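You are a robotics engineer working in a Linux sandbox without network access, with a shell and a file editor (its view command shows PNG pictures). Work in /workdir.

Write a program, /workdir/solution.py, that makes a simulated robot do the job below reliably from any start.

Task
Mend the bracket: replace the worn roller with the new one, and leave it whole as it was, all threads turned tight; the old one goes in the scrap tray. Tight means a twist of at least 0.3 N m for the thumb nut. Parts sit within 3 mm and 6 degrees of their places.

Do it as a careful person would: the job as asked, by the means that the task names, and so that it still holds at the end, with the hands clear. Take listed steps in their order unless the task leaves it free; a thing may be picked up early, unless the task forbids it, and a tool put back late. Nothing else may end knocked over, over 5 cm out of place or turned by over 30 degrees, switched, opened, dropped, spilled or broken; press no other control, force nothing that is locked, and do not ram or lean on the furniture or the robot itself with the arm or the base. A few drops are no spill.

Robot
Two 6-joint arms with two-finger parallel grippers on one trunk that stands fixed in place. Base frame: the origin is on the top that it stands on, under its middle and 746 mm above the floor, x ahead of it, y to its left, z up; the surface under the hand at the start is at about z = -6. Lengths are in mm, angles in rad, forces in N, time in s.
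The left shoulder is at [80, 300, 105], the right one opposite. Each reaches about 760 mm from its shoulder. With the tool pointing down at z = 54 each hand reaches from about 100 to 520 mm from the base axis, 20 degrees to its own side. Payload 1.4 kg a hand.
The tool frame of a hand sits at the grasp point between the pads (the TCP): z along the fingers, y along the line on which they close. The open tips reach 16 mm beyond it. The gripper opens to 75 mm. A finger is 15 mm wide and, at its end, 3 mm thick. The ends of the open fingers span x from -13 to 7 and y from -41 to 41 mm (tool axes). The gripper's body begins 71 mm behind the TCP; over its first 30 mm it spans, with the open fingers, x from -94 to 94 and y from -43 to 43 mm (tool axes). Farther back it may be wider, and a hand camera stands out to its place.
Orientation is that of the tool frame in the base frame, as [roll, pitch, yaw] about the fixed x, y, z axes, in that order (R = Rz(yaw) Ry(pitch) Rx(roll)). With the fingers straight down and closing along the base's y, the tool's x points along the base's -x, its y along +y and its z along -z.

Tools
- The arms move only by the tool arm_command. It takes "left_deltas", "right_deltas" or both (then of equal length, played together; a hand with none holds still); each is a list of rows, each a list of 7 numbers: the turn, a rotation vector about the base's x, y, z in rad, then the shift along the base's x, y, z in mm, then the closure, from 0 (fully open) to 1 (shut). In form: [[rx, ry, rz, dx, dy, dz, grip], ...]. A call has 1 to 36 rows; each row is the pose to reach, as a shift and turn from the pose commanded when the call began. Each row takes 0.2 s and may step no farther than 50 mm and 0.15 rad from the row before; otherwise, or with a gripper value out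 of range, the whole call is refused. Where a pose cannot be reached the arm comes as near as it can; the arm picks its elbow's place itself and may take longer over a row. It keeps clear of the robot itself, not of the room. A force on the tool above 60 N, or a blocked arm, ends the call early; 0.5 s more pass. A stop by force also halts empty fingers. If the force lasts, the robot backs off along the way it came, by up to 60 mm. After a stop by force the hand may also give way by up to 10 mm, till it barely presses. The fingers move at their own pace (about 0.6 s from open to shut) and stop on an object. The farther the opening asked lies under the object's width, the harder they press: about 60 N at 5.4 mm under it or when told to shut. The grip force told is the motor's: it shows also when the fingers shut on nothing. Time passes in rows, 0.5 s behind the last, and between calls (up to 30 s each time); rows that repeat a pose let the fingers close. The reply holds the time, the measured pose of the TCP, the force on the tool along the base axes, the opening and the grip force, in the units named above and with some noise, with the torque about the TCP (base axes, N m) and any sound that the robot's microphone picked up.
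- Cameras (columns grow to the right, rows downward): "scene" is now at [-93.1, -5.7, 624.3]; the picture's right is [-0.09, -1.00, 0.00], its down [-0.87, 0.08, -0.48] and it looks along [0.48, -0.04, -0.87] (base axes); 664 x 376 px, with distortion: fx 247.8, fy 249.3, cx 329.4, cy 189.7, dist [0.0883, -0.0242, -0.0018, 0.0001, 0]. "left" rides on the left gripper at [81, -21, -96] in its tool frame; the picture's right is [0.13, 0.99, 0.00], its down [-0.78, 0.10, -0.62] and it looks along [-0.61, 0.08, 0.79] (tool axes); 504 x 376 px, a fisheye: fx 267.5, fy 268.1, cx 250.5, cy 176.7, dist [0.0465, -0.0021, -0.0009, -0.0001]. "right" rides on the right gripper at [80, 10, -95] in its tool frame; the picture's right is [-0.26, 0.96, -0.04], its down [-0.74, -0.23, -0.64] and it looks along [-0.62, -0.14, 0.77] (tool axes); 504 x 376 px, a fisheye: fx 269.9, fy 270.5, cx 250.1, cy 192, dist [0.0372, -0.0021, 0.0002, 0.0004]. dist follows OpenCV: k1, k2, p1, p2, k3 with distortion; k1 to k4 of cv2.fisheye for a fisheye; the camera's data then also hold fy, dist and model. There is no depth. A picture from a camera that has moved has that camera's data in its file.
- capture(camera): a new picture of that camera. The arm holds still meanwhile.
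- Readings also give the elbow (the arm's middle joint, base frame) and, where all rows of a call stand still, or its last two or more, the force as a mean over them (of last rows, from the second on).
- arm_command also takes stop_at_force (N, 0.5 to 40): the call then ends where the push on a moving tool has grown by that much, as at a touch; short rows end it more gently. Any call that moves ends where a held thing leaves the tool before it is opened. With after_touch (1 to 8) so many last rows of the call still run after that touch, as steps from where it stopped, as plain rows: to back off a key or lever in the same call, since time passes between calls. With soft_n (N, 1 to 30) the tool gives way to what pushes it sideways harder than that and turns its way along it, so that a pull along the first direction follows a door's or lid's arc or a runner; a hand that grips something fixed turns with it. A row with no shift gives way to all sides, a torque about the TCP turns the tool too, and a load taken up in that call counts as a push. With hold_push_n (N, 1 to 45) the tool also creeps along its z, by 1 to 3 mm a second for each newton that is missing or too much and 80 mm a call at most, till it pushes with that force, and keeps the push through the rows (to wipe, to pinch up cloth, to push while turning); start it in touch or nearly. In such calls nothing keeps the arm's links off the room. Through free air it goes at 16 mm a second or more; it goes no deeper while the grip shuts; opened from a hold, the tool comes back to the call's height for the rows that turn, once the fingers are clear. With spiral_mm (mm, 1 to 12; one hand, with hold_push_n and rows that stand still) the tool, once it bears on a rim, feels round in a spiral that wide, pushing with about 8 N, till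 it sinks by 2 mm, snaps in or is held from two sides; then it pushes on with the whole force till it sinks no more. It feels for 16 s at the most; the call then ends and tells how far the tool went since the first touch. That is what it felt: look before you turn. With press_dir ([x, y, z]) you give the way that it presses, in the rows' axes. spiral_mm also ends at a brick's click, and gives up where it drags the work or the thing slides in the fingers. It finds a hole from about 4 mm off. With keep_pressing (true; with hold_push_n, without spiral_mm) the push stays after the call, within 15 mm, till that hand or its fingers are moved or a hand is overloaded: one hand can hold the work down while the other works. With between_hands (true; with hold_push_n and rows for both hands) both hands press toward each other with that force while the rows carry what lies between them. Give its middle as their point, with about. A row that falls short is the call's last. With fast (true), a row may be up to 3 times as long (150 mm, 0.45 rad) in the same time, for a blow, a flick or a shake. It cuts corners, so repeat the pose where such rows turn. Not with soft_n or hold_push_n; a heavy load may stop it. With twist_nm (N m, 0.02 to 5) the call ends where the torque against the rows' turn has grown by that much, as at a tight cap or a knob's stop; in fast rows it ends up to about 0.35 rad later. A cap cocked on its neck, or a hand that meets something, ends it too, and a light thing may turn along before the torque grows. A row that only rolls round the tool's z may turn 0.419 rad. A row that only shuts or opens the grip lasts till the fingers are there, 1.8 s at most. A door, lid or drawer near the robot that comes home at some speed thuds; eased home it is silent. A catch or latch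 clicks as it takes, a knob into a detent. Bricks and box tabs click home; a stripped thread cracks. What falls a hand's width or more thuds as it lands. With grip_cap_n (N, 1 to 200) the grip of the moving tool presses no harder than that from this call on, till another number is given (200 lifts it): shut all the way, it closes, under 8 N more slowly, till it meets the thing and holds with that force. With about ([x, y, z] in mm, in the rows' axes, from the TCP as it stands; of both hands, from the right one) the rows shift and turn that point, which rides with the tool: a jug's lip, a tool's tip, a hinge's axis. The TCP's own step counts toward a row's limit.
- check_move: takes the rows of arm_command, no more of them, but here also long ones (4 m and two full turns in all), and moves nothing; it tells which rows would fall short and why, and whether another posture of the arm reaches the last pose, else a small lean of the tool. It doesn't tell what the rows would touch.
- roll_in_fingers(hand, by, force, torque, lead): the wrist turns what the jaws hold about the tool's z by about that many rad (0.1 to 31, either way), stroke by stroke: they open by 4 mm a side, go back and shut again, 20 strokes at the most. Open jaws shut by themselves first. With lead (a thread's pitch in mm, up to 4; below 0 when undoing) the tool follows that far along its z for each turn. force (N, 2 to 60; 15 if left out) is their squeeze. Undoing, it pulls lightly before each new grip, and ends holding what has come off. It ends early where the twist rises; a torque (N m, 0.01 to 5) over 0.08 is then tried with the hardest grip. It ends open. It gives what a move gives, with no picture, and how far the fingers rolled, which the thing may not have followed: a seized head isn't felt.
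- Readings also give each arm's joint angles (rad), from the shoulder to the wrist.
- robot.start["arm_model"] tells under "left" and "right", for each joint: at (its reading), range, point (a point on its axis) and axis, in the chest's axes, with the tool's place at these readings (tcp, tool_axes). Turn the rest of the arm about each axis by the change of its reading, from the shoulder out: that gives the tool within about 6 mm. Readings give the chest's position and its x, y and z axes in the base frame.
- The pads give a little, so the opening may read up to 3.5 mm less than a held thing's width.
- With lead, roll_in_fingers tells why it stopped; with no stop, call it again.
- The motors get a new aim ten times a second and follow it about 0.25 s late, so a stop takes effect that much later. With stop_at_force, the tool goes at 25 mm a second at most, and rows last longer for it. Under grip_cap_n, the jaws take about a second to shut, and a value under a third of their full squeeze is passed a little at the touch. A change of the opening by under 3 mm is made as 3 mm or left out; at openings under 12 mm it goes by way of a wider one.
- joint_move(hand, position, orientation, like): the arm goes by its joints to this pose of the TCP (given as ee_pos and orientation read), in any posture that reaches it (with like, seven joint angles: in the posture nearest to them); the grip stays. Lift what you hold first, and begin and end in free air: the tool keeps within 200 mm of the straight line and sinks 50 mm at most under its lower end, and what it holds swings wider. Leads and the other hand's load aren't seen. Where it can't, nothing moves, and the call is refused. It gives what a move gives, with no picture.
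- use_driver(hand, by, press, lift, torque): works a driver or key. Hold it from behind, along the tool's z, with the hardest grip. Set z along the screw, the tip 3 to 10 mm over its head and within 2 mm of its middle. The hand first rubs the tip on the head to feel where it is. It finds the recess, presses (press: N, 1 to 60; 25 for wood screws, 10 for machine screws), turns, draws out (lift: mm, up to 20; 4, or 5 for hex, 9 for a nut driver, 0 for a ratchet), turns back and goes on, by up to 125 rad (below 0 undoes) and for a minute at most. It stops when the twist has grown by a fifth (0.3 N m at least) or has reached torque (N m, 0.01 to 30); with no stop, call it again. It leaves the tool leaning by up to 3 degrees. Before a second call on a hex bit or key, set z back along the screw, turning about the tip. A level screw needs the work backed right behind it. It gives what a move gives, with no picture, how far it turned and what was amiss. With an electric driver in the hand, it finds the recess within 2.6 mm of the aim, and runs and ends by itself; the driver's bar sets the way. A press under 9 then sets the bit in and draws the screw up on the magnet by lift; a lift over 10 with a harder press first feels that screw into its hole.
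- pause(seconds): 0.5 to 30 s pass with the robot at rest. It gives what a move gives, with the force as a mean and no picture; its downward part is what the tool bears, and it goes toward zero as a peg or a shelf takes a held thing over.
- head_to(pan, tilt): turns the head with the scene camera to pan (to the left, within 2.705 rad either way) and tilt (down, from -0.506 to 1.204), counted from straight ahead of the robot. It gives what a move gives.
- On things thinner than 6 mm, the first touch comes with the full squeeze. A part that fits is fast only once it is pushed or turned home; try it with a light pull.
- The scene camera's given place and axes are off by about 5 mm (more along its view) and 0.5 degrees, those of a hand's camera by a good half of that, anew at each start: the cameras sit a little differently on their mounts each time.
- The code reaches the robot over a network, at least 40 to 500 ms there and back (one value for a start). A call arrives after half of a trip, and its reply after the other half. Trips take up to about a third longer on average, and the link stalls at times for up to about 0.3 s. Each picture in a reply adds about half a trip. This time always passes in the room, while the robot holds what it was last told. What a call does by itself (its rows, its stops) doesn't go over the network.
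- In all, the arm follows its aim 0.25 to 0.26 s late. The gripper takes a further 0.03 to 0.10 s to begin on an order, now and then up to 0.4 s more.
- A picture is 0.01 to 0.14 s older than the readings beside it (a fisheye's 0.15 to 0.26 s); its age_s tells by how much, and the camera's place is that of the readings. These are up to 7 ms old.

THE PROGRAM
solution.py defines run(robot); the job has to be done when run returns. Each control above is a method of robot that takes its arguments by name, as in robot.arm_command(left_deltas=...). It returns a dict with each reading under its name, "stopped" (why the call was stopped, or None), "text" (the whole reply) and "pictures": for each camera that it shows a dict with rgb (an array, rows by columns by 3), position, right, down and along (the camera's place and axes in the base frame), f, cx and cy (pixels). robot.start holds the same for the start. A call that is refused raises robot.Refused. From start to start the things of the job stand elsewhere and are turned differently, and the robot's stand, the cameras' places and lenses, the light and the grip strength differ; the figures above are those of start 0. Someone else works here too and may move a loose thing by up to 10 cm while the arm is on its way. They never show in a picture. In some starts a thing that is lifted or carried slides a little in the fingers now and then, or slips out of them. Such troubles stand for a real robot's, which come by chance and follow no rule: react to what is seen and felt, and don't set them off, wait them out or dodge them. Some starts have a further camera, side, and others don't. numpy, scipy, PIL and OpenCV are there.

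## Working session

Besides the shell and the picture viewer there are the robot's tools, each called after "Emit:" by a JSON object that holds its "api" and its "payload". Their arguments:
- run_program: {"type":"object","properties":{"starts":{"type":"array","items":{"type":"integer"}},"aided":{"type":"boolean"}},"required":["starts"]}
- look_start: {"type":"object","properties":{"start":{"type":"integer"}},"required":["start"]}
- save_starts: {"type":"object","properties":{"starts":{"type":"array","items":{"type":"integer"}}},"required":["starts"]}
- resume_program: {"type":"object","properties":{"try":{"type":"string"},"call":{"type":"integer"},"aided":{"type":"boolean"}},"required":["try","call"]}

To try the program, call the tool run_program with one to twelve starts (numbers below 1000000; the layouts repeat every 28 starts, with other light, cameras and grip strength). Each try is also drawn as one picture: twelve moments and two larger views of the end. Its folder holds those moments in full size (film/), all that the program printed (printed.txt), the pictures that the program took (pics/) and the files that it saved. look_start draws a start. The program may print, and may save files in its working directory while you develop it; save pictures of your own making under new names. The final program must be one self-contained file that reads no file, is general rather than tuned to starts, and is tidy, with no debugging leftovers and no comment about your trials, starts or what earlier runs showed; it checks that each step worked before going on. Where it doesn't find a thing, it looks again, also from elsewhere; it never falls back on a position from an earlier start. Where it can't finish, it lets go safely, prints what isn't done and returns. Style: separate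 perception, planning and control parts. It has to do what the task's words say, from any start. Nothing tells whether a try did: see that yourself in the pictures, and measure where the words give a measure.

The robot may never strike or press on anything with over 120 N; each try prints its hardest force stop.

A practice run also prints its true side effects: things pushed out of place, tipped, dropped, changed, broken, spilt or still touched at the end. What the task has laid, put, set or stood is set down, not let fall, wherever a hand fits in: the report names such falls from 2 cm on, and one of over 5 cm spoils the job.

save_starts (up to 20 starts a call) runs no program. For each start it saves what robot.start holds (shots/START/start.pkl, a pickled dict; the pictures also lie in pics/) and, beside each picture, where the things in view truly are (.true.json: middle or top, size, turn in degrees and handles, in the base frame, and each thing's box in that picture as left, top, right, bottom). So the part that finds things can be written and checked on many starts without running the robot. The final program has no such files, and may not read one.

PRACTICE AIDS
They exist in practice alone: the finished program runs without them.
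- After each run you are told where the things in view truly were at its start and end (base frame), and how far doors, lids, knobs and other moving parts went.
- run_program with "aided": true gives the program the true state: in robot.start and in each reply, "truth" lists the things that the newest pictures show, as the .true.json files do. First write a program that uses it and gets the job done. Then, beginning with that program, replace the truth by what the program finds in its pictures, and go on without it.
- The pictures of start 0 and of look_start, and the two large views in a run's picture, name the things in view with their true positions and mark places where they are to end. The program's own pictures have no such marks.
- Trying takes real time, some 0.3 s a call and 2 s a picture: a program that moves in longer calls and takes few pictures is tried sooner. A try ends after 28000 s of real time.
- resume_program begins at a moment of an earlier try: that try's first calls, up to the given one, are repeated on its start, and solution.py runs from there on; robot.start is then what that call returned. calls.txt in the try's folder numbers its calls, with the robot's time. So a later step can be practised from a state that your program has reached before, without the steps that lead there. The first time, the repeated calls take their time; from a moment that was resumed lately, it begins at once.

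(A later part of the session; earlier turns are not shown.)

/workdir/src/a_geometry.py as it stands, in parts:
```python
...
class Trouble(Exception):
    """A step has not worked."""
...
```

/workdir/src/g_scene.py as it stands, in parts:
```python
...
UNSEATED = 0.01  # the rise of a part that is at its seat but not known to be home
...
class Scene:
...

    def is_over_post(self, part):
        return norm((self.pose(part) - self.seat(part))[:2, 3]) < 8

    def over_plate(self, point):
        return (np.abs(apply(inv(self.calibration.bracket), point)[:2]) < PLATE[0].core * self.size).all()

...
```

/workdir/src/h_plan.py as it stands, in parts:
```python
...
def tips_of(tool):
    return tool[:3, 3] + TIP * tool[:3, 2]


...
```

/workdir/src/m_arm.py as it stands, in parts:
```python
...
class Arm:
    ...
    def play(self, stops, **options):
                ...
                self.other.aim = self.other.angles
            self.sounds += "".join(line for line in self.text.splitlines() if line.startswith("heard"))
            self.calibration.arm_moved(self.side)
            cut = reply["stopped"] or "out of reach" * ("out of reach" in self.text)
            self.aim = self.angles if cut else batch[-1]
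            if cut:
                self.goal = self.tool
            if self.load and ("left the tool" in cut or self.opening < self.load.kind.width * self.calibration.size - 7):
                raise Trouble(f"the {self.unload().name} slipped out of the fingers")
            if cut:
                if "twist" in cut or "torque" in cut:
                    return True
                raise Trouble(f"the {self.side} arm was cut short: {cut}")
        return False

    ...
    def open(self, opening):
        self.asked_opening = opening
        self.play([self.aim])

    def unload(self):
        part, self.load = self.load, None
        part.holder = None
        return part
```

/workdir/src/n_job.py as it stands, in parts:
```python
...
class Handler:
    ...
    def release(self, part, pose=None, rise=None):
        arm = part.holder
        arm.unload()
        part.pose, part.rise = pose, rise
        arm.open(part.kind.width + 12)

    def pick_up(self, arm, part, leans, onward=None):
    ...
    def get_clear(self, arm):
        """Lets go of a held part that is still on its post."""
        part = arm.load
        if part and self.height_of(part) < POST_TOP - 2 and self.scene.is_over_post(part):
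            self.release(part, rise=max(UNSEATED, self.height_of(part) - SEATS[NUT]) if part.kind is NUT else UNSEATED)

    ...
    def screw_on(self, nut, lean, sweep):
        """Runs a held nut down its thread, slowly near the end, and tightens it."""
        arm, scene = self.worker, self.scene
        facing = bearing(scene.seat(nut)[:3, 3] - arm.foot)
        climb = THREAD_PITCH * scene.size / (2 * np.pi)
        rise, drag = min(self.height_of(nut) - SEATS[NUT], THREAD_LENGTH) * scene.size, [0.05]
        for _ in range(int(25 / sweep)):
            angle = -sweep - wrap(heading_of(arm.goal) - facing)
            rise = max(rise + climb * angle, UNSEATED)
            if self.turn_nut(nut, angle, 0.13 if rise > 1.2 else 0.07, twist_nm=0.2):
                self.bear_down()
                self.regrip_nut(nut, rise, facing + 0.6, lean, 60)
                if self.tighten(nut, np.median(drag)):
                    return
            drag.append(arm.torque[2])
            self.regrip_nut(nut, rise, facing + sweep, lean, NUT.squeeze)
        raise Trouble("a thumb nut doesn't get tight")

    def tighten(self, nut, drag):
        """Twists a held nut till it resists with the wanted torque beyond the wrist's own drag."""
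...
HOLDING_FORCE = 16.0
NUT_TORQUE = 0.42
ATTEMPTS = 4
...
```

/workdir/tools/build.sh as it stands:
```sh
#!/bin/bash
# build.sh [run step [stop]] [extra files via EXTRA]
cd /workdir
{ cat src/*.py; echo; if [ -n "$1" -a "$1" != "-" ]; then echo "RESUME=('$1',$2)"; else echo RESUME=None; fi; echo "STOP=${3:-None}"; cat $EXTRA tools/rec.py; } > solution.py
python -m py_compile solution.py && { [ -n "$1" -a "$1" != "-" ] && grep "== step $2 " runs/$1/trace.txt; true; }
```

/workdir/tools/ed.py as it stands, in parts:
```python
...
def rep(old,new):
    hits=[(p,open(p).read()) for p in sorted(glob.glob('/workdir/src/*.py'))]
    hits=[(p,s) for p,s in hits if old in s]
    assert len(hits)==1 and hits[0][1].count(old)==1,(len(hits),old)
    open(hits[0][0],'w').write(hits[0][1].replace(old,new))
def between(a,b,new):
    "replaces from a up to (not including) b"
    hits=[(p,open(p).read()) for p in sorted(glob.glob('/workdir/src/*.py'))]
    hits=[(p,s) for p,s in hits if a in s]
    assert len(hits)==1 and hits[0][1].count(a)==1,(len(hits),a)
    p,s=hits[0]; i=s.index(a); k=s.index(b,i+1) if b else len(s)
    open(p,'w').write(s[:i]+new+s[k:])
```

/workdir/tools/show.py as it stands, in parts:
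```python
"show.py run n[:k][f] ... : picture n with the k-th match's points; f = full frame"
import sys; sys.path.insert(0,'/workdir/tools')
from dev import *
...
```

```bash
cd /workdir && cat tools/ed.py && cat src/d_photo.py src/f_overhead.py
```

```text
import glob
def rep(old,new):
    hits=[(p,open(p).read()) for p in sorted(glob.glob('/workdir/src/*.py'))]
    hits=[(p,s) for p,s in hits if old in s]
    assert len(hits)==1 and hits[0][1].count(old)==1,(len(hits),old)
    open(hits[0][0],'w').write(hits[0][1].replace(old,new))
def between(a,b,new):
    "replaces from a up to (not including) b"
    hits=[(p,open(p).read()) for p in sorted(glob.glob('/workdir/src/*.py'))]
    hits=[(p,s) for p,s in hits if a in s]
    assert len(hits)==1 and hits[0][1].count(a)==1,(len(hits),a)
    p,s=hits[0]; i=s.index(a); k=s.index(b,i+1) if b else len(s)
    open(p,'w').write(s[:i]+new+s[k:])
# ======================================================================================
# Perception: pictures
# ======================================================================================

class Lens:
    """Maps between points in a camera's frame and its pixels."""

    def __init__(self, picture):
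        self.focal = np.array([picture["f"], picture.get("fy", picture["f"])], float)
        self.centre = np.array([picture["cx"], picture["cy"]], float)
        self.fisheye = picture.get("model") == "fisheye"
        self.k = np.r_[picture.get("dist", []), np.zeros(5)][:5]

    def _bend(self, angle):
        return 1 + angle ** 2 * np.polyval(self.k[3::-1], angle ** 2)

    def project(self, points):
        if self.fisheye:
            off = np.hypot(points[..., 0], points[..., 1]) + 1e-9
            angle = np.arctan2(off, points[..., 2])
            flat = points[..., :2] * (angle * self._bend(np.minimum(angle, 1.3)) / off)[..., None]
        else:
            k1, k2, p1, p2, k3 = self.k
            x, y = np.moveaxis(points[..., :2] / np.maximum(points[..., 2:], 1.0), -1, 0)
            r2 = np.minimum(x * x + y * y, 2.6)
            gain = 1 + r2 * (k1 + r2 * (k2 + r2 * k3)) + 2 * (p1 * y + p2 * x).clip(-0.1, 0.1)
            flat = np.stack([x * gain + p2 * r2, y * gain + p1 * r2], -1)
        return flat * self.focal + self.centre

    def rays(self, pixels):
        flat = (np.asarray(pixels, float) - self.centre) / self.focal
        if self.fisheye:
            angle = off = norm(flat, axis=-1, keepdims=True) + 1e-9
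            for _ in range(8):
                angle = off / self._bend(angle)
            return np.concatenate([flat * np.sin(angle) / off, np.cos(angle)], -1)
        rays = np.concatenate([flat, np.ones_like(flat[..., :1])], -1)
        for _ in range(12):
            rays[..., :2] -= 0.8 * (self.project(rays) - pixels) / self.focal
        return rays / norm(rays, axis=-1, keepdims=True)


def stated_pose(picture):
    pose = pose_of(picture["position"])
    axes = np.array([picture["right"], picture["down"], picture["along"]]).T
    pose[:3, :3] = Rotation.from_matrix(axes).as_matrix()
    return pose


class Match:
    """How a model lies on a picture: its offset from the guess, how firmly, and how well."""

    def __init__(self, offset, information, pull, fitting):
        self.offset, self.information, self.pull = offset, information, pull
        self.count = len(fitting)
        self.quality = fitting.sum() / max(self.count, 12)


class Photo:
    """A picture and the pose of its camera."""

    def __init__(self, picture, camera):
        self.lens, self.camera = Lens(picture), camera
        self.rgb = cv2.GaussianBlur(np.asarray(picture["rgb"], np.float32), (0, 0), 0.5)
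        self.blocked = np.ones(self.rgb.shape[:2], np.uint8)
        self.blocked[5:-5, 5:-5] = 0

    def pixels(self, points):
        return self.lens.project(apply(inv(self.camera), points))

    def on_level(self, pixels, height):
        """Where the rays through these pixels cross a level plane."""
        rays = self.lens.rays(pixels) @ self.camera[:3, :3].T
        return self.camera[:3, 3] + rays * (height - self.camera[2, 3]) / np.minimum(rays[..., 2:], -1e-3)

    def block(self, corners, margin=4):
        """Leaves out what a convex piece of the robot covers."""
        share = np.linspace(0, 1, 5)[:, None, None, None]
        points = (corners[:, None] * share + corners[None] * (1 - share)).reshape(-1, 3)
        hull = cv2.convexHull(self.pixels(points).clip(-3000, 3000).round().astype(np.int32))
        cv2.fillConvexPoly(self.blocked, hull, 1)
        cv2.polylines(self.blocked, [hull], True, 1, 2 * margin)

    def block_balls(self, centres, radii):
        local = apply(inv(self.camera), centres)
        depths = norm(local, axis=1) if self.lens.fisheye else local[:, 2]
        for point, radius, depth in zip(local, radii, depths):
            if point[2] > 0.3 * norm(point):
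                centre = tuple(int(c) for c in self.lens.project(point))
                cv2.circle(self.blocked, centre, int(self.lens.focal[0] * radius / depth) + 1, 1, -1)

    @staticmethod
    def pick(image, pixels):
        column, row = np.moveaxis(pixels.round().astype(int), -1, 0)
        return image[row.clip(0, image.shape[0] - 1), column.clip(0, image.shape[1] - 1)]

    def shows(self, points):
        return self.pick(self.blocked, self.pixels(points)) == 0

    def unhidden(self, points, model, size, owners=None, margin=0.8):
        """Which of the points neither the robot nor a solid of the model hides."""
        clear, number = self.shows(points), 0
        for solids, pose in model:
            back = inv(pose)
            eye = apply(back, self.camera[:3, 3]) / size
            local = apply(back, points) / size
            for solid in solids:
                asked = clear if owners is None else clear & (owners != number)
                if not solid.is_mark:
                    clear[np.flatnonzero(asked)[solid.hides(eye, local[asked], margin)]] = False
                number += 1
        return clear

    def edges(self, model, size, others=()):
        """The model's visible edge points, with their outward normals in the picture and tints."""
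        columns = []
        for solids, pose in model:
            eye = apply(inv(pose), self.camera[:3, 3]) / size
            for solid in solids:
                points, tangents, outward, seen = solid.outline(eye)
                seen = seen & (solid.tint is not None)
                tint = EITHER if solid.tint is None else solid.tint
                columns.append((apply(pose, points[seen] * size), tangents[seen] @ pose[:3, :3].T,
                                outward[seen] @ pose[:3, :3].T, np.tile(tint, (seen.sum(), 1)),
                                np.full(seen.sum(), len(columns))))
        points, tangents, outward, tints, owners = (np.concatenate(c) for c in zip(*columns))
        keep = self.unhidden(points, list(model) + list(others), size, owners)
        points, pixels = points[keep], self.pixels(points[keep])
        normals = self.normals(points, tangents[keep])
        sense = (normals * (self.pixels(points + 0.1 * outward[keep]) - pixels)).sum(1)
        return points, normals * np.sign(sense)[:, None], tints[keep]

    def normals(self, points, tangents):
        way = self.pixels(points + 0.1 * tangents) - self.pixels(points)
        return way[:, ::-1] * [1, -1] / (norm(way, axis=1, keepdims=True) + 1e-12)

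    @staticmethod
    def contrast(change, tints):
        return np.where(tints.any(-1), (change * tints).sum(-1), norm(change, axis=-1))

    def snap(self, pixels, normals, tints, reach):
        """The likeliest edge along each normal, and a weight from 0 to 1 for it."""
        steps = np.arange(-reach - 1.5, reach + 1.6, 0.5)
        profile = 0
        for side in (-1, 0, 1):
            line = (pixels + side * normals[:, ::-1] * [1, -1])[:, None] + normals[:, None] * steps[:, None]
            profile = profile + cv2.remap(self.rgb, line.astype(np.float32), None, cv2.INTER_CUBIC,
                                          borderMode=cv2.BORDER_REPLICATE) / 3
        response = self.contrast((profile[:, :-4] - profile[:, 4:]) / 2, tints[:, None])
        before, peak, after, steps = response[:, :-2], response[:, 1:-1], response[:, 2:], steps[3:-3]
        merit = np.sqrt(np.abs(peak)) * np.exp(-(steps / reach) ** 2)
        merit *= (peak >= before) & (peak > after) & (peak > 3.5)
        best = np.arange(len(pixels)), merit.argmax(1)
        found = merit[best] > 0
        between = 0.25 * (before - after)[best] / np.minimum((before - 2 * peak + after)[best], -1e-6)
        shift = (steps[best[1]] + between) * found
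        return pixels + normals * shift[:, None], np.minimum(peak[best] / 12, 1) * found

    def slopes(self, points, frame):
        """How the points' pixels move with the six small motions of the frame."""
        return jacobian(lambda six: self.pixels(apply(frame @ nudge(six) @ inv(frame), points)), np.zeros(6))

    def guesses(self, edges_at, frame, doubt, count):
        """A few offsets within the doubt at which the edges lie on the picture's gradients."""
        rows, columns = np.gradient(cv2.GaussianBlur(self.rgb, (0, 0), 2.0), axis=(0, 1))
        gradient = np.stack([columns, rows], -1) * (self.blocked == 0)[..., None, None]
        points, normals, tints = edges_at(np.eye(4))
        random = np.random.default_rng(0)
        some = random.permutation(len(points))[:160]
        local, normals, tints = apply(inv(frame), points[some]), normals[some], tints[some]
        root = np.linalg.cholesky(doubt)
        best = np.zeros((1, 6))
        for width, many in ((1.2, 3000), (0.3, 1200), (0.1, 800)):
            offsets = np.vstack([best, best[np.arange(many) % len(best)]
                                 + random.normal(0, width, (many, 6)) @ root.T])
            turned = Rotation.from_rotvec(offsets[:, 3:]).as_matrix() @ local.T
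            pixels = self.pixels(apply(frame, turned.transpose(0, 2, 1) + offsets[:, None, :3]))
            change = -(self.pick(gradient, pixels) * normals[:, None].astype(np.float32)).sum(-1)
            order = np.argsort(-self.contrast(change, tints).clip(-3, 8).sum(1))[:20]
            best, pixels = offsets[order], pixels[order]
        kept = [0]
        for k in range(1, len(best)):
            if min(np.abs(pixels[k] - pixels[j]).mean() for j in kept) > 2:
                kept.append(k)
        return list(best[kept[:count]])

    def refine(self, edges_at, frame, doubt, offset, reaches):
        prior = inv(doubt)
        for reach in reaches:
            moved = frame @ nudge(offset)
            points, normals, tints = edges_at(moved @ inv(frame))
            if len(points) < 6:
                return Match(offset, np.zeros((6, 6)), np.zeros(6), np.zeros(len(points)))
            pixels = self.pixels(points)
            found, trust = self.snap(pixels, normals, tints, reach)
            slopes = (self.slopes(points, moved) * normals[..., None]).sum(1)
            wanted = ((found - pixels) * normals).sum(1) + slopes @ offset
            variance = 0.15 + 0.001 * len(points)  # neighbouring edge points share their errors
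            for width in (0.6, 0.4, 0.3, 0.3, 0.3):
                miss = wanted - slopes @ offset
                weighted = slopes.T * trust / (1 + (miss / (width * reach)) ** 2) ** 1.5 / variance
                offset = np.linalg.solve(weighted @ slopes + prior, weighted @ wanted)
        return Match(offset, weighted @ slopes, weighted @ wanted, np.sqrt(trust) * (np.abs(miss) < 1.0))

    def match_edges(self, edges_at, frame, doubt, good):
        """Fits edges whose frame is uncertain by the covariance doubt; searches if the fit is not good."""
        best = self.refine(edges_at, frame, doubt, np.zeros(6), (5, 3, 2, 2))
        if best.quality < good and len(edges_at(np.eye(4))[0]) >= 6:
            for offset in self.guesses(edges_at, frame, doubt, 3):
                other = self.refine(edges_at, frame, doubt, offset, (6, 4, 3, 2, 2))
                best = max(best, other, key=lambda match: match.quality)
        return best

    def match(self, model, size, doubt, others=(), good=1.0):
        """Fits a model, moved as one piece about the frame of its first member."""
        def edges_at(motion):
            return self.edges([(solids, motion @ pose) for solids, pose in model], size, others)
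        return self.match_edges(edges_at, model[0][1], doubt, good)


# ======================================================================================
# Perception: the hand in its own camera
# ======================================================================================

TIP = 16.0
FULL_OPENING = 75.0
# Cross sections of a finger in the tool frame: rear and front x, inner and outer y from its pad, z.
FINGER = np.array([(-7.0, 6.06, -0.09, 2.76, 15.95), (-30.1, 5.93, 1.11, 7.6, -10.77),
                   (-59.7, 6.13, 2.65, 21.65, -45.0), (-76.0, 6.2, 3.0, 29.0, -62.0), (-80.0, 6.2, 3.0, 29.0, -75.0)])
PALM = np.array([(x, y, z) for x in (-90, 8) for y in (-70, 70) for z in (-68, -130)], float)


def hand_pieces(opening):
    """The corners of convex pieces that cover the gripper, in the tool frame."""
    return [PALM] + [np.array([(x, side * (opening / 2 + y), cut[4]) for cut in cuts for x in cut[:2] for y in cut[2:4]])
                     for side in (1, -1) for cuts in (FINGER[:2], FINGER[1:])]


def finger_outline(opening):
    """Points and tangents on the outline that the open fingers show to their camera."""
    points, tangents = [], []
    for side in (1, -1):
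        def corner(cut, x, y):
            return np.array([FINGER[cut, x], side * (opening / 2 + FINGER[cut, y]), FINGER[cut, 4]])
        rear = corner(0, 0, 2)
        chain = [rear + 0.8 * (corner(2, 0, 2) - rear), rear, corner(0, 1, 2), corner(0, 1, 3),
                 corner(1, 1, 3), corner(2, 1, 3)]
        for start, end, count in zip(chain, chain[1:], (24, 4, 1, 12, 20)):
            points += [start + (end - start) * (k + 1) / (count + 1) for k in range(count)]
            tangents += [side * (end - start) / norm(end - start)] * count
    return np.array(points), np.array(tangents)


def find_mount(picture, stated, opening):
    """The camera's true pose in the tool frame, from the fingers' outline, and the fit's quality."""
    photo = Photo(picture, stated)
    points, tangents = finger_outline(opening)

    def edges_at(motion):
        moved = apply(motion, points)
        return moved, photo.normals(moved, tangents @ motion[:3, :3].T), np.tile(DARK, (len(points), 1))
    match = photo.match_edges(edges_at, stated, spread(2.5, 2.5, 4, 0.004, 0.004, 0.004), 1.1)
    return stated @ inv(nudge(match.offset)), match.quality


# ======================================================================================
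# Perception: the table seen from above
# ======================================================================================

CELL = 3.0
GRID = np.stack(np.meshgrid(np.arange(-120, 780, CELL), np.arange(-750, 750, CELL), [0.0], indexing="ij"), -1)[:, :, 0]


def at_cells(chart, points):
    cells = ((points - GRID[0, 0])[..., :2] / CELL).round().astype(int).clip(0, np.array(chart.shape[:2]) - 1)
    return chart[cells[..., 0], cells[..., 1]]


class Blob:
    """A patch of one colour: how strong it is, its middle, its long side's bearing and its extent."""

    def __init__(self, strength, points):
        middle, extent, degrees = cv2.minAreaRect(points[:, :2].astype(np.float32))
        self.strength, self.middle = strength, np.r_[middle, 0.0]
        self.yaw = np.radians(degrees + 90 * (extent[1] > extent[0]))
        self.width, self.length = np.sort(extent) + CELL


class Overhead:
    """The logarithmic colours of a photo, laid out on a level plane."""

    def __init__(self, photo, level):
        points = GRID + UP * level
        sight = points - photo.camera[:3, 3]
        self.seen = photo.shows(points) & (-sight[..., 2] > 0.36 * norm(sight, axis=-1))
        self.seen &= sight @ photo.camera[:3, 2] > 0.56 * norm(sight, axis=-1)
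        rgb = cv2.remap(photo.rgb, photo.pixels(points).astype(np.float32), None, cv2.INTER_LINEAR)
        self.colours = np.log(rgb + 12)

    def smooth(self, chart, width):
        seen = self.seen.astype(np.float32)
        return cv2.GaussianBlur(chart * seen, (0, 0), width / CELL) / (cv2.GaussianBlur(seen, (0, 0), width / CELL) + 1e-6)

    def plain(self, sample, steepest):
        """The cells that form one even surface with most of the sample cells, shadows of a soft slope aside."""
        sample = sample & self.seen
        if sample.sum() < 100:
            return np.zeros_like(self.seen)
        change = self.colours - np.median(self.colours[sample], axis=0)
        change = np.array([self.smooth(change[..., k], 2.5) for k in range(3)])
        light = change.mean(0)
        slope = norm(np.gradient(change, CELL, axis=(1, 2)), axis=0).max(0)
        even = self.seen & (norm(change - light, axis=0) < 0.16) & (np.abs(light) < 0.8) & (slope < steepest)
        labels = ndimage.label(ndimage.binary_opening(even, iterations=2))[0]
        return (labels > 0) & (np.bincount(labels[sample], minlength=labels.max() + 1) > 0.06 * sample.sum())[labels]

    def blobs(self, colour, width, count=5):
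        """The patches, of about this width, that stand out most by a colour."""
        signal = self.colours @ np.float32(colour)
        merit = (self.smooth(signal, width / 4) - self.smooth(signal, 1.2 * width)) * self.seen
        signal, found = self.smooth(signal, 2), []
        while len(found) < count and merit.max() > 0.08:
            peak = np.unravel_index(merit.argmax(), merit.shape)
            distance = norm(GRID - GRID[peak], axis=-1)
            floor = np.median(signal[self.seen & (distance < width / 3)]) - 0.55 * merit[peak]
            labels = ndimage.label(self.seen & ((signal > floor) | (distance < width / 3)) & (distance < 260))[0]
            patch = labels == labels[peak]
            found.append(Blob(merit[peak], GRID[patch]))
            merit[(patch & (distance < 4 * width)) | (distance < width)] = 0
        return found


def bracket_guesses(photo):
    """Poses of the bracket that pairs of nut-like patches suggest."""
    nuts = [blob for blob in Overhead(photo, 106).blobs(NUT.colour, NUT.width, 8) if blob.length < 70]
    return [flat_pose(*(a.middle + b.middle)[:2] / 2, bearing(b.middle - a.middle))
            for a in nuts for b in nuts if abs(norm(b.middle - a.middle) - 1.92 * POST_X) < 25]


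def find_tray(photo):
    """The pose of the scrap tray, if the photo shows all of it."""
    for blob in Overhead(photo, TRAY_HEIGHT / 2).blobs(RED, 80, 3):
        if 95 < blob.width < 160 and 115 < blob.length < 185 and blob.strength > 0.3:
            return flat_pose(*blob.middle[:2], blob.yaw)
    return None
```

```bash
cd /workdir && cat > /tmp/e.py <<'E'
import sys; sys.path.insert(0,'/workdir/tools')
from ed import *
rep("NUT_TORQUE = 0.42","NUT_TORQUE = 0.48")
rep("""                if self.tighten(nut, np.median(drag)):
                    return
""","""                if self.tighten(nut, np.median(drag)):
                    return self.release(nut, rise=UNSEATED)
""")
rep("self.scene.is_over_post(part):","self.scene.over_plate(tips_of(arm.tool)):")
between("    def is_over_post","    def over_plate","")
rep("""                raise Trouble(f"the {self.unload().name} slipped out of the fingers")
""","""                raise Trouble(f"the {self.let_go().name} slipped out of the fingers")
""")
between("    def unload(self):",None,'''    def let_go(self):
        part, self.load = self.load, None
        part.holder = None
        self.open(part.kind.width + 12)
        return part


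''')
rep("""        arm = part.holder
        arm.unload()
        part.pose, part.rise = pose, rise
        arm.open(part.kind.width + 12)
""","""        part.pose, part.rise = pose, rise
        part.holder.let_go()
""")
E
python /tmp/e.py && tools/build.sh && grep -n "unload" src/*.py
```

```text
src/n_job.py:292:            unloaded, height = arm.aim, self.height_of(ring)
src/n_job.py:294:                arm.play([unloaded + arm.lead_for(UP * (force - less)) for less in (1, 0)])
src/n_job.py:309:        unloaded = arm.aim
src/n_job.py:313:            arm.play([unloaded + arm.lead_for(-UP * (force - less)) for less in (1.5, 0)])
```

Emit:
{"api": "run_program", "payload": {"starts": [30,41,46,48,49,50,51,37]}}

```text
start 30: the program ran to its end; ended at 1753 s after 1062 calls; force stops 0; side effects: none; picture: runs/016_start30/film.png
truly, at the start (base frame, mm): bracket plate middle [199.0, -149.0, 48.0], turned -71.0 degrees; new roller middle [486.0, -287.0, 8.0], turned -112.0 degrees; roller middle [228.0, -232.0, 31.0], turned -71.0 degrees; nylon spacer middle [228.0, -232.0, 55.0], turned -71.0 degrees; axle brace middle [199.0, -149.0, 70.0], turned -71.0 degrees; idler arm middle [183.0, -103.0, 86.0], turned -71.0 degrees; damping bush middle [170.0, -66.0, 82.0], turned -71.0 degrees; damping bush middle [228.0, -232.0, 82.0], turned -71.0 degrees; retaining ring middle [170.0, -66.0, 46.0], turned -71.0 degrees; retaining ring middle [228.0, -232.0, 46.0], turned -71.0 degrees; thumb nut middle [170.0, -66.0, 95.0], turned -71.0 degrees; thumb nut middle [228.0, -232.0, 96.0], turned -172.0 degrees; worn roller middle [170.0, -66.0, 31.0], turned -71.0 degrees; scrap top [384.0, 288.0, 1.0], turned -82.0 degrees; scrap tray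 middle [384.0, 288.0, 11.0], turned -82.0 degrees; leaflet middle [572.0, -8.0, 129.0], turned -81.0 degrees
truly, at the end (base frame, mm): bracket plate middle [199.0, -149.0, 48.0], turned -71.0 degrees; new roller middle [170.0, -66.0, 31.0], turned -32.0 degrees; roller middle [228.0, -232.0, 31.0], turned -71.0 degrees; nylon spacer middle [170.0, -66.0, 55.0], turned -43.0 degrees; axle brace middle [199.0, -149.0, 70.0], turned -71.0 degrees; idler arm middle [184.0, -104.0, 86.0], turned -71.0 degrees; damping bush middle [170.0, -67.0, 82.0], turned -94.0 degrees; damping bush middle [228.0, -232.0, 82.0], turned -76.0 degrees; retaining ring middle [170.0, -66.0, 46.0], turned -94.0 degrees; retaining ring middle [228.0, -232.0, 46.0], turned -71.0 degrees; thumb nut middle [170.0, -66.0, 95.0], turned -134.0 degrees; thumb nut middle [228.0, -232.0, 96.0], turned -41.0 degrees; worn roller middle [387.0, 291.0, 12.0], turned 25.0 degrees; scrap top [384.0, 288.0, 1.0], turned -82.0 degrees; scrap tray middle [384.0, 288.0, 11.0], turned -82.0 degrees; leaflet middle [572.0, -8.0, 129.0], turned -81.0 degrees
While trying to fit the bush: the bush caught on its post
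While trying to fit the thumb nut: the thumb nut caught on its post
While trying to fit the thumb nut: the thumb nut caught on its post
The roller is replaced and both thumb nuts are tight.
['== step 18 take the hands clear call 1061 t 1749.6 size 0.92']
real 3007 cpu 66

start 41: the program ran to its end; ended at 122 s after 63 calls; force stops 0; side effects: dr plate is still touched; picture: runs/016_start41/film.png
truly, at the start (base frame, mm): bracket plate middle [365.0, -240.0, 44.0], turned -142.0 degrees; new roller middle [220.0, -209.0, 3.0], turned -16.0 degrees; roller middle [292.0, -297.0, 26.0], turned -142.0 degrees; axle brace middle [365.0, -240.0, 67.0], turned -142.0 degrees; idler arm middle [406.0, -208.0, 85.0], turned -142.0 degrees; damping bush middle [439.0, -183.0, 81.0], turned -142.0 degrees; damping bush middle [292.0, -297.0, 81.0], turned -142.0 degrees; retaining ring middle [439.0, -183.0, 42.0], turned -142.0 degrees; retaining ring middle [292.0, -297.0, 42.0], turned -142.0 degrees; thumb nut middle [439.0, -183.0, 97.0], turned -32.0 degrees; thumb nut middle [292.0, -297.0, 96.0], turned 175.0 degrees; worn roller middle [439.0, -183.0, 26.0], turned -142.0 degrees; scrap top [542.0, 174.0, -5.0], turned -120.0 degrees; scrap tray middle [542.0, 174.0, 4.0], turned -120.0 degrees; leaflet middle [642.0, -228.0, 134.0], turned -105.0 degrees; drum belt box middle [569.0, -694.0, 31.0], turned -75.0 degrees
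truly, at the end (base frame, mm): bracket plate middle [366.0, -240.0, 44.0], turned -142.0 degrees; new roller middle [220.0, -209.0, 3.0], turned -16.0 degrees; roller middle [292.0, -297.0, 26.0], turned -142.0 degrees; nylon spacer middle [439.0, -183.0, 52.0], turned -142.0 degrees; nylon spacer middle [292.0, -297.0, 52.0], turned -142.0 degrees; axle brace middle [366.0, -241.0, 67.0], turned -142.0 degrees; idler arm middle [407.0, -210.0, 85.0], turned -138.0 degrees; damping bush middle [438.0, -182.0, 81.0], turned -136.0 degrees; damping bush middle [293.0, -298.0, 81.0], turned -142.0 degrees; retaining ring middle [439.0, -183.0, 42.0], turned -142.0 degrees; retaining ring middle [292.0, -297.0, 42.0], turned -142.0 degrees; thumb nut middle [439.0, -183.0, 97.0], turned -32.0 degrees; thumb nut middle [292.0, -297.0, 96.0], turned 176.0 degrees; worn roller middle [439.0, -183.0, 26.0], turned -142.0 degrees; scrap top [542.0, 174.0, -5.0], turned -120.0 degrees; leaflet middle [642.0, -228.0, 134.0], turned -105.0 degrees
eft arm was cut short: stopped in row 9 (left hand): the arm was blocked (hand on the other arm); the commanded pose is now the measured one
While trying to take off the thumb nut: the left arm was cut short: out of reach
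While trying to take off the thumb nut: the left arm was cut short: out of reach
While trying to take off the thumb nut: the left arm was cut short: out of reach
Not done: take off the thumb nut; take off the thumb nut; take off the bush; take off the bush; take off the idler arm; take off the axle brace; take off the spacer; take off the retaining ring; put t
While trying to take the hands clear: the left arm was cut short: out of reach
While trying to take the hands clear: the left arm was cut short: out of reach
While trying to take the hands clear: the left arm was cut short: out of reach
While trying to take the hands clear: the left arm was cut short: out of reach
['== step 3 take the hands clear call 59 t 117.7 size 0.9790 b']
real 131 cpu 24

start 46: the program ran to its end; ended at 338 s after 149 calls; force stops 0; side effects: none; picture: runs/016_start46/film.png
truly, at the start (base frame, mm): bracket plate middle [391.0, -235.0, 50.0], turned -61.0 degrees; new roller middle [692.0, -365.0, 8.0], turned -135.0 degrees; roller middle [437.0, -317.0, 32.0], turned -61.0 degrees; nylon spacer middle [344.0, -152.0, 58.0], turned -61.0 degrees; axle brace middle [391.0, -235.0, 74.0], turned -61.0 degrees; idler arm middle [365.0, -189.0, 92.0], turned -61.0 degrees; damping bush middle [344.0, -152.0, 87.0], turned -61.0 degrees; damping bush middle [437.0, -317.0, 87.0], turned -61.0 degrees; retaining ring middle [344.0, -152.0, 48.0], turned -61.0 degrees; retaining ring middle [437.0, -317.0, 48.0], turned -61.0 degrees; thumb nut middle [344.0, -152.0, 102.0], turned 57.0 degrees; thumb nut middle [437.0, -317.0, 103.0], turned -137.0 degrees; worn roller middle [344.0, -152.0, 32.0], turned -61.0 degrees; scrap top [235.0, 182.0, 0.0],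 turned -36.0 degrees; scrap tray middle [235.0, 182.0, 10.0], turned -36.0 degrees; leaflet middle [541.0, 32.0, 133.0], turned -33.0 degrees
truly, at the end (base frame, mm): bracket plate middle [317.0, -302.0, 50.0], turned -49.0 degrees; new roller middle [692.0, -365.0, 8.0], turned -135.0 degrees; roller middle [379.0, -374.0, 32.0], turned -70.0 degrees; nylon spacer middle [255.0, -230.0, 58.0], turned -49.0 degrees; axle brace middle [316.0, -302.0, 74.0], turned -49.0 degrees; idler arm middle [281.0, -264.0, 92.0], turned -52.0 degrees; damping bush middle [255.0, -230.0, 87.0], turned -52.0 degrees; damping bush middle [379.0, -373.0, 87.0], turned -49.0 degrees; retaining ring middle [254.0, -231.0, 48.0], turned -49.0 degrees; retaining ring middle [379.0, -374.0, 48.0], turned -49.0 degrees; thumb nut middle [255.0, -345.0, 6.0], turned -26.0 degrees; thumb nut middle [379.0, -374.0, 103.0], turned -125.0 degrees; worn roller middle [255.0, -230.0, 32.0], turned -49.0 degrees; scrap top [235.0, 182.0, 0.0], turned -36.0 degrees; scrap tray middle [235.0, 182.0, 10.0], turned -36.0 degrees; leaflet middle [444.0, -101.0, 133.0], turned -59.0 degrees
While trying to take off the thumb nut: the left arm was cut short: out of reach
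While trying to take off the thumb nut: the left arm was cut short: out of reach
While trying to take off the thumb nut: the left arm was cut short: out of reach
While trying to take off the thumb nut: the left arm was cut short: out of reach
Not done: take off the thumb nut; take off the bush; take off the bush; take off the idler arm; take off the axle brace; take off the spacer; take off the retaining ring; put the worn roller in the sc
['== step 4 take the hands clear call 148 t 331.9 size 0.9968 ']
real 718 cpu 31

start 48: the program ran to its end; ended at 1506 s after 849 calls; force stops 0; side effects: none; picture: runs/016_start48/film.png
truly, at the start (base frame, mm): bracket plate middle [416.0, -154.0, 50.0], turned -109.0 degrees; new roller middle [493.0, -460.0, 10.0], turned 112.0 degrees; roller middle [388.0, -237.0, 33.0], turned -109.0 degrees; nylon spacer middle [444.0, -70.0, 57.0], turned -109.0 degrees; axle brace middle [416.0, -154.0, 72.0], turned -109.0 degrees; idler arm middle [432.0, -108.0, 89.0], turned -109.0 degrees; damping bush middle [444.0, -70.0, 85.0], turned -109.0 degrees; damping bush middle [388.0, -237.0, 85.0], turned -109.0 degrees; retaining ring middle [444.0, -70.0, 48.0], turned -109.0 degrees; retaining ring middle [388.0, -237.0, 48.0], turned -109.0 degrees; thumb nut middle [444.0, -70.0, 98.0], turned -109.0 degrees; thumb nut middle [388.0, -237.0, 100.0], turned 154.0 degrees; worn roller middle [444.0, -70.0, 33.0], turned -109.0 degrees; scrap top [519.0, 198.0, 3.0], turned -82.0 degrees; scrap tray middle [519.0, 198.0, 14.0], turned -82.0 degrees; leaflet middle [679.0, -181.0, 136.0], turned -90.0 degrees
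truly, at the end (base frame, mm): bracket plate middle [418.0, -154.0, 50.0], turned -107.0 degrees; new roller middle [445.0, -70.0, 33.0], turned 164.0 degrees; roller middle [392.0, -239.0, 33.0], turned -107.0 degrees; nylon spacer middle [444.0, -70.0, 57.0], turned -109.0 degrees; axle brace middle [419.0, -155.0, 72.0], turned -107.0 degrees; idler arm middle [433.0, -109.0, 89.0], turned -107.0 degrees; damping bush middle [251.0, -319.0, 3.0], turned -120.0 degrees; damping bush middle [391.0, -239.0, 85.0], turned -131.0 degrees; retaining ring middle [444.0, -70.0, 48.0], turned -173.0 degrees; retaining ring middle [392.0, -239.0, 48.0], turned -107.0 degrees; thumb nut middle [304.0, -308.0, 8.0], turned -112.0 degrees; thumb nut middle [350.0, -331.0, 8.0], turned -118.0 degrees; worn roller middle [552.0, 200.0, 15.0], turned 3.0 degrees; scrap top [519.0, 198.0, 3.0], turned -82.0 degrees; scrap tray middle [519.0, 198.0, 14.0], turned -82.0 degrees; leaflet middle [679.0, -181.0, 136.0], turned -90.0 degrees
While trying to fit the bush: the bush caught on its post
While trying to fit the bush: the bush caught on its post
While trying to fit the bush: the bush caught on its post
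While trying to fit the bush: the bush caught on its post
Not done: fit the bush; fit the thumb nut; fit the thumb nut; take the hands clear
['== step 18 take the hands clear call 847 t 1501.5 size 0.934']
real 2193 cpu 50

start 49: the program ran to its end; ended at 1865 s after 1133 calls; force stops 0; side effects: none; picture: runs/016_start49/film.png
truly, at the start (base frame, mm): bracket plate middle [375.0, -153.0, 49.0], turned -121.0 degrees; new roller middle [144.0, -389.0, 8.0], turned 128.0 degrees; roller middle [329.0, -230.0, 31.0], turned -121.0 degrees; axle brace middle [375.0, -153.0, 71.0], turned -121.0 degrees; idler arm middle [400.0, -111.0, 88.0], turned -121.0 degrees; damping bush middle [420.0, -76.0, 83.0], turned -121.0 degrees; damping bush middle [329.0, -230.0, 84.0], turned -121.0 degrees; retaining ring middle [329.0, -230.0, 47.0], turned -121.0 degrees; thumb nut middle [420.0, -76.0, 97.0], turned -121.0 degrees; thumb nut middle [329.0, -230.0, 99.0], turned 6.0 degrees; worn roller middle [420.0, -76.0, 31.0], turned -121.0 degrees; scrap top [497.0, 273.0, 1.0], turned -84.0 degrees; scrap tray middle [497.0, 273.0, 11.0], turned -84.0 degrees; leaflet middle [641.0, -82.0, 129.0], turned -101.0 degrees; drum belt box middle [538.0, -596.0, 26.0], turned -142.0 degrees
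truly, at the end (base frame, mm): bracket plate middle [375.0, -153.0, 49.0], turned -121.0 degrees; new roller middle [421.0, -77.0, 31.0], turned 98.0 degrees; roller middle [329.0, -230.0, 31.0], turned -121.0 degrees; nylon spacer middle [421.0, -76.0, 56.0], turned -124.0 degrees; axle brace middle [375.0, -154.0, 71.0], turned -121.0 degrees; idler arm middle [401.0, -112.0, 88.0], turned -121.0 degrees; damping bush middle [421.0, -77.0, 83.0], turned -150.0 degrees; damping bush middle [330.0, -230.0, 83.0], turned -137.0 degrees; retaining ring middle [421.0, -77.0, 47.0], turned -94.0 degrees; retaining ring middle [329.0, -230.0, 47.0], turned -121.0 degrees; thumb nut middle [421.0, -77.0, 97.0], turned -113.0 degrees; thumb nut middle [329.0, -230.0, 97.0], turned -74.0 degrees; worn roller middle [509.0, 274.0, 12.0], turned -7.0 degrees; scrap top [497.0, 273.0, 1.0], turned -84.0 degrees; scrap tray middle [497.0, 273.0, 11.0], turned -84.0 degrees; drum belt box middle [538.0, -596.0, 26.0], turned -142.0 degrees
While trying to fit the new roller: the new roller caught on its post
While trying to fit the new roller: the new roller caught on its post
While trying to fit the new roller: the new roller caught on its post
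While trying to fit the retaining ring: the retaining ring caught on its post
While trying to fit the thumb nut: the thumb nut caught on its post
The roller is replaced and both thumb nuts are tight.
['== step 18 take the hands clear call 1132 t 1860.7 size 0.94']
real 2858 cpu 80

start 50: the program ran to its end; ended at 2185 s after 1150 calls; force stops 0; side effects: none; picture: runs/016_start50/film.png
truly, at the start (base frame, mm): bracket plate middle [339.0, -129.0, 47.0], turned -44.0 degrees; new roller middle [684.0, -276.0, 5.0], turned 130.0 degrees; roller middle [407.0, -194.0, 29.0], turned -44.0 degrees; nylon spacer middle [407.0, -194.0, 55.0], turned -44.0 degrees; axle brace middle [339.0, -129.0, 71.0], turned -44.0 degrees; idler arm middle [302.0, -93.0, 89.0], turned -44.0 degrees; damping bush middle [272.0, -64.0, 84.0], turned -44.0 degrees; damping bush middle [407.0, -194.0, 84.0], turned -44.0 degrees; retaining ring middle [272.0, -64.0, 45.0], turned -44.0 degrees; retaining ring middle [407.0, -194.0, 45.0], turned -44.0 degrees; thumb nut middle [272.0, -64.0, 99.0], turned 61.0 degrees; thumb nut middle [407.0, -194.0, 99.0], turned -44.0 degrees; worn roller middle [272.0, -64.0, 29.0], turned -44.0 degrees; scrap top [285.0, 239.0, -3.0], turned -58.0 degrees; scrap tray middle [285.0, 239.0, 7.0], turned -58.0 degrees; leaflet middle [571.0, 16.0, 131.0], turned -59.0 degrees
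truly, at the end (base frame, mm): bracket plate middle [340.0, -130.0, 47.0], turned -44.0 degrees; new roller middle [272.0, -65.0, 29.0], turned 174.0 degrees; roller middle [407.0, -195.0, 29.0], turned -44.0 degrees; nylon spacer middle [272.0, -65.0, 55.0], turned -45.0 degrees; axle brace middle [340.0, -130.0, 71.0], turned -44.0 degrees; idler arm middle [304.0, -94.0, 89.0], turned -44.0 degrees; damping bush middle [272.0, -65.0, 84.0], turned -26.0 degrees; damping bush middle [408.0, -195.0, 84.0], turned 84.0 degrees; retaining ring middle [272.0, -64.0, 45.0], turned -23.0 degrees; retaining ring middle [407.0, -195.0, 45.0], turned -44.0 degrees; thumb nut middle [272.0, -64.0, 98.0], turned -64.0 degrees; thumb nut middle [407.0, -195.0, 99.0], turned -2.0 degrees; worn roller middle [290.0, 240.0, 9.0], turned 40.0 degrees; scrap top [285.0, 239.0, -3.0], turned -58.0 degrees; scrap tray middle [285.0, 239.0, 7.0], turned -58.0 degrees; leaflet middle [571.0, 16.0, 131.0], turned -59.0 degrees
While trying to fit the retaining ring: the retaining ring caught on its post
While trying to fit the retaining ring: the retaining ring caught on its post
While trying to fit the spacer: the spacer caught on its post
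While trying to fit the bush: the bush caught on its post
While trying to fit the bush: the bush caught on its post
While trying to fit the bush: the bush caught on its post
While trying to fit the thumb nut: the thumb nut caught on its post
While trying to fit the thumb nut: the thumb nut caught on its post
The roller is replaced and both thumb nuts are tight.
['== step 18 take the hands clear call 1149 t 2180.4 size 0.98']
real 3784 cpu 69

start 51: the program ran to its end; ended at 885 s after 430 calls; force stops 0; side effects: none; picture: runs/016_start51/film.png
truly, at the start (base frame, mm): bracket plate middle [415.0, 70.0, 50.0], turned -110.0 degrees; new roller middle [554.0, -207.0, 9.0], turned -25.0 degrees; roller middle [382.0, -16.0, 32.0], turned -110.0 degrees; nylon spacer middle [447.0, 157.0, 58.0], turned -110.0 degrees; nylon spacer middle [382.0, -16.0, 58.0], turned -110.0 degrees; axle brace middle [415.0, 70.0, 73.0], turned -110.0 degrees; idler arm middle [432.0, 118.0, 90.0], turned -110.0 degrees; damping bush middle [447.0, 157.0, 86.0], turned -110.0 degrees; damping bush middle [382.0, -16.0, 86.0], turned -110.0 degrees; retaining ring middle [447.0, 157.0, 48.0], turned -110.0 degrees; retaining ring middle [382.0, -16.0, 48.0], turned -110.0 degrees; thumb nut middle [447.0, 157.0, 100.0], turned -110.0 degrees; thumb nut middle [382.0, -16.0, 103.0], turned -73.0 degrees; worn roller middle [447.0, 157.0, 32.0], turned -110.0 degrees; scrap top [426.0, 345.0, 1.0], turned -80.0 degrees; scrap tray middle [426.0, 345.0, 11.0], turned -80.0 degrees
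truly, at the end (base frame, mm): bracket plate middle [416.0, 70.0, 50.0], turned -111.0 degrees; new roller middle [554.0, -207.0, 9.0], turned -25.0 degrees; roller middle [383.0, -16.0, 32.0], turned -111.0 degrees; nylon spacer middle [450.0, 156.0, 58.0], turned -111.0 degrees; nylon spacer middle [383.0, -16.0, 58.0], turned -111.0 degrees; axle brace middle [260.0, 362.0, 6.0], turned 33.0 degrees; idler arm middle [316.0, 207.0, 14.0], turned 130.0 degrees; damping bush middle [329.0, 349.0, 2.0], turned -80.0 degrees; damping bush middle [281.0, 314.0, 2.0], turned -63.0 degrees; retaining ring middle [450.0, 156.0, 48.0], turned -111.0 degrees; retaining ring middle [383.0, -16.0, 48.0], turned -111.0 degrees; thumb nut middle [330.0, 290.0, 7.0], turned -13.0 degrees; thumb nut middle [352.0, 241.0, 7.0], turned -85.0 degrees; worn roller middle [450.0, 156.0, 32.0], turned -111.0 degrees; scrap top [426.0, 345.0, 1.0], turned -80.0 degrees; scrap tray middle [426.0, 345.0, 11.0], turned -80.0 degrees
While trying to take off the idler arm: the idler arm slipped out of the fingers
While trying to take off the axle brace: the axle brace didn't stay where it was put
While trying to take off the axle brace: the axle brace is out of reach
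While trying to take off the axle brace: the axle brace is out of reach
While trying to take off the axle brace: the axle brace is out of reach
Not done: take off the axle brace; take off the spacer; take off the retaining ring; put the worn roller in the scrap tray; fit the new roller; fit the retaining ring; fit the spacer; fit the axle bra
['== step 8 take the hands clear call 430 t 884.7 size 0.9701 ']
real 1591 cpu 38

start 37: the program ran to its end; ended at 1061 s after 639 calls; force stops 0; side effects: none; picture: runs/016_start37/film.png
truly, at the start (base frame, mm): bracket plate middle [383.0, -80.0, 54.0], turned -80.0 degrees; new roller middle [352.0, -424.0, 12.0], turned -140.0 degrees; roller middle [399.0, -174.0, 36.0], turned -80.0 degrees; nylon spacer middle [399.0, -174.0, 62.0], turned -80.0 degrees; axle brace middle [383.0, -80.0, 78.0], turned -80.0 degrees; idler arm middle [375.0, -29.0, 96.0], turned -80.0 degrees; damping bush middle [368.0, 13.0, 91.0], turned -80.0 degrees; damping bush middle [399.0, -174.0, 91.0], turned -80.0 degrees; retaining ring middle [368.0, 13.0, 52.0], turned -80.0 degrees; retaining ring middle [399.0, -174.0, 52.0], turned -80.0 degrees; thumb nut middle [368.0, 13.0, 106.0], turned -80.0 degrees; thumb nut middle [399.0, -174.0, 106.0], turned -80.0 degrees; worn roller middle [368.0, 13.0, 36.0], turned -80.0 degrees; scrap top [494.0, 228.0, 4.0], turned -70.0 degrees; scrap tray middle [494.0, 228.0, 14.0], turned -70.0 degrees; leaflet middle [709.0, -84.0, 137.0], turned -75.0 degrees
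truly, at the end (base frame, mm): bracket plate middle [385.0, -80.0, 54.0], turned -80.0 degrees; new roller middle [368.0, 14.0, 36.0], turned -71.0 degrees; roller middle [401.0, -174.0, 36.0], turned -80.0 degrees; nylon spacer middle [368.0, 14.0, 62.0], turned -79.0 degrees; nylon spacer middle [401.0, -173.0, 62.0], turned -80.0 degrees; axle brace middle [288.0, -193.0, 13.0], turned -73.0 degrees; idler arm middle [292.0, -381.0, 17.0], turned -138.0 degrees; damping bush middle [259.0, -320.0, 4.0], turned -131.0 degrees; damping bush middle [366.0, -332.0, 4.0], turned 170.0 degrees; retaining ring middle [368.0, 14.0, 52.0], turned -155.0 degrees; retaining ring middle [401.0, -173.0, 52.0], turned -80.0 degrees; thumb nut middle [346.0, -286.0, 13.0], turned -64.0 degrees; thumb nut middle [304.0, -310.0, 10.0], turned 28.0 degrees; worn roller middle [515.0, 237.0, 16.0], turned 29.0 degrees; scrap top [494.0, 228.0, 4.0], turned -70.0 degrees; scrap tray middle [494.0, 228.0, 14.0], turned -70.0 degrees
While trying to fit the axle brace: the axle brace slipped out of the fingers
While trying to fit the axle brace: the axle brace is out of reach
While trying to fit the axle brace: the axle brace is out of reach
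While trying to fit the axle brace: the axle brace is out of reach
Not done: fit the axle brace; fit the idler arm; fit the bush; fit the bush; fit the thumb nut; fit the thumb nut; take the hands clear
['== step 15 take the hands clear call 639 t 1060.5 size 0.997']
real 1623 cpu 45
```

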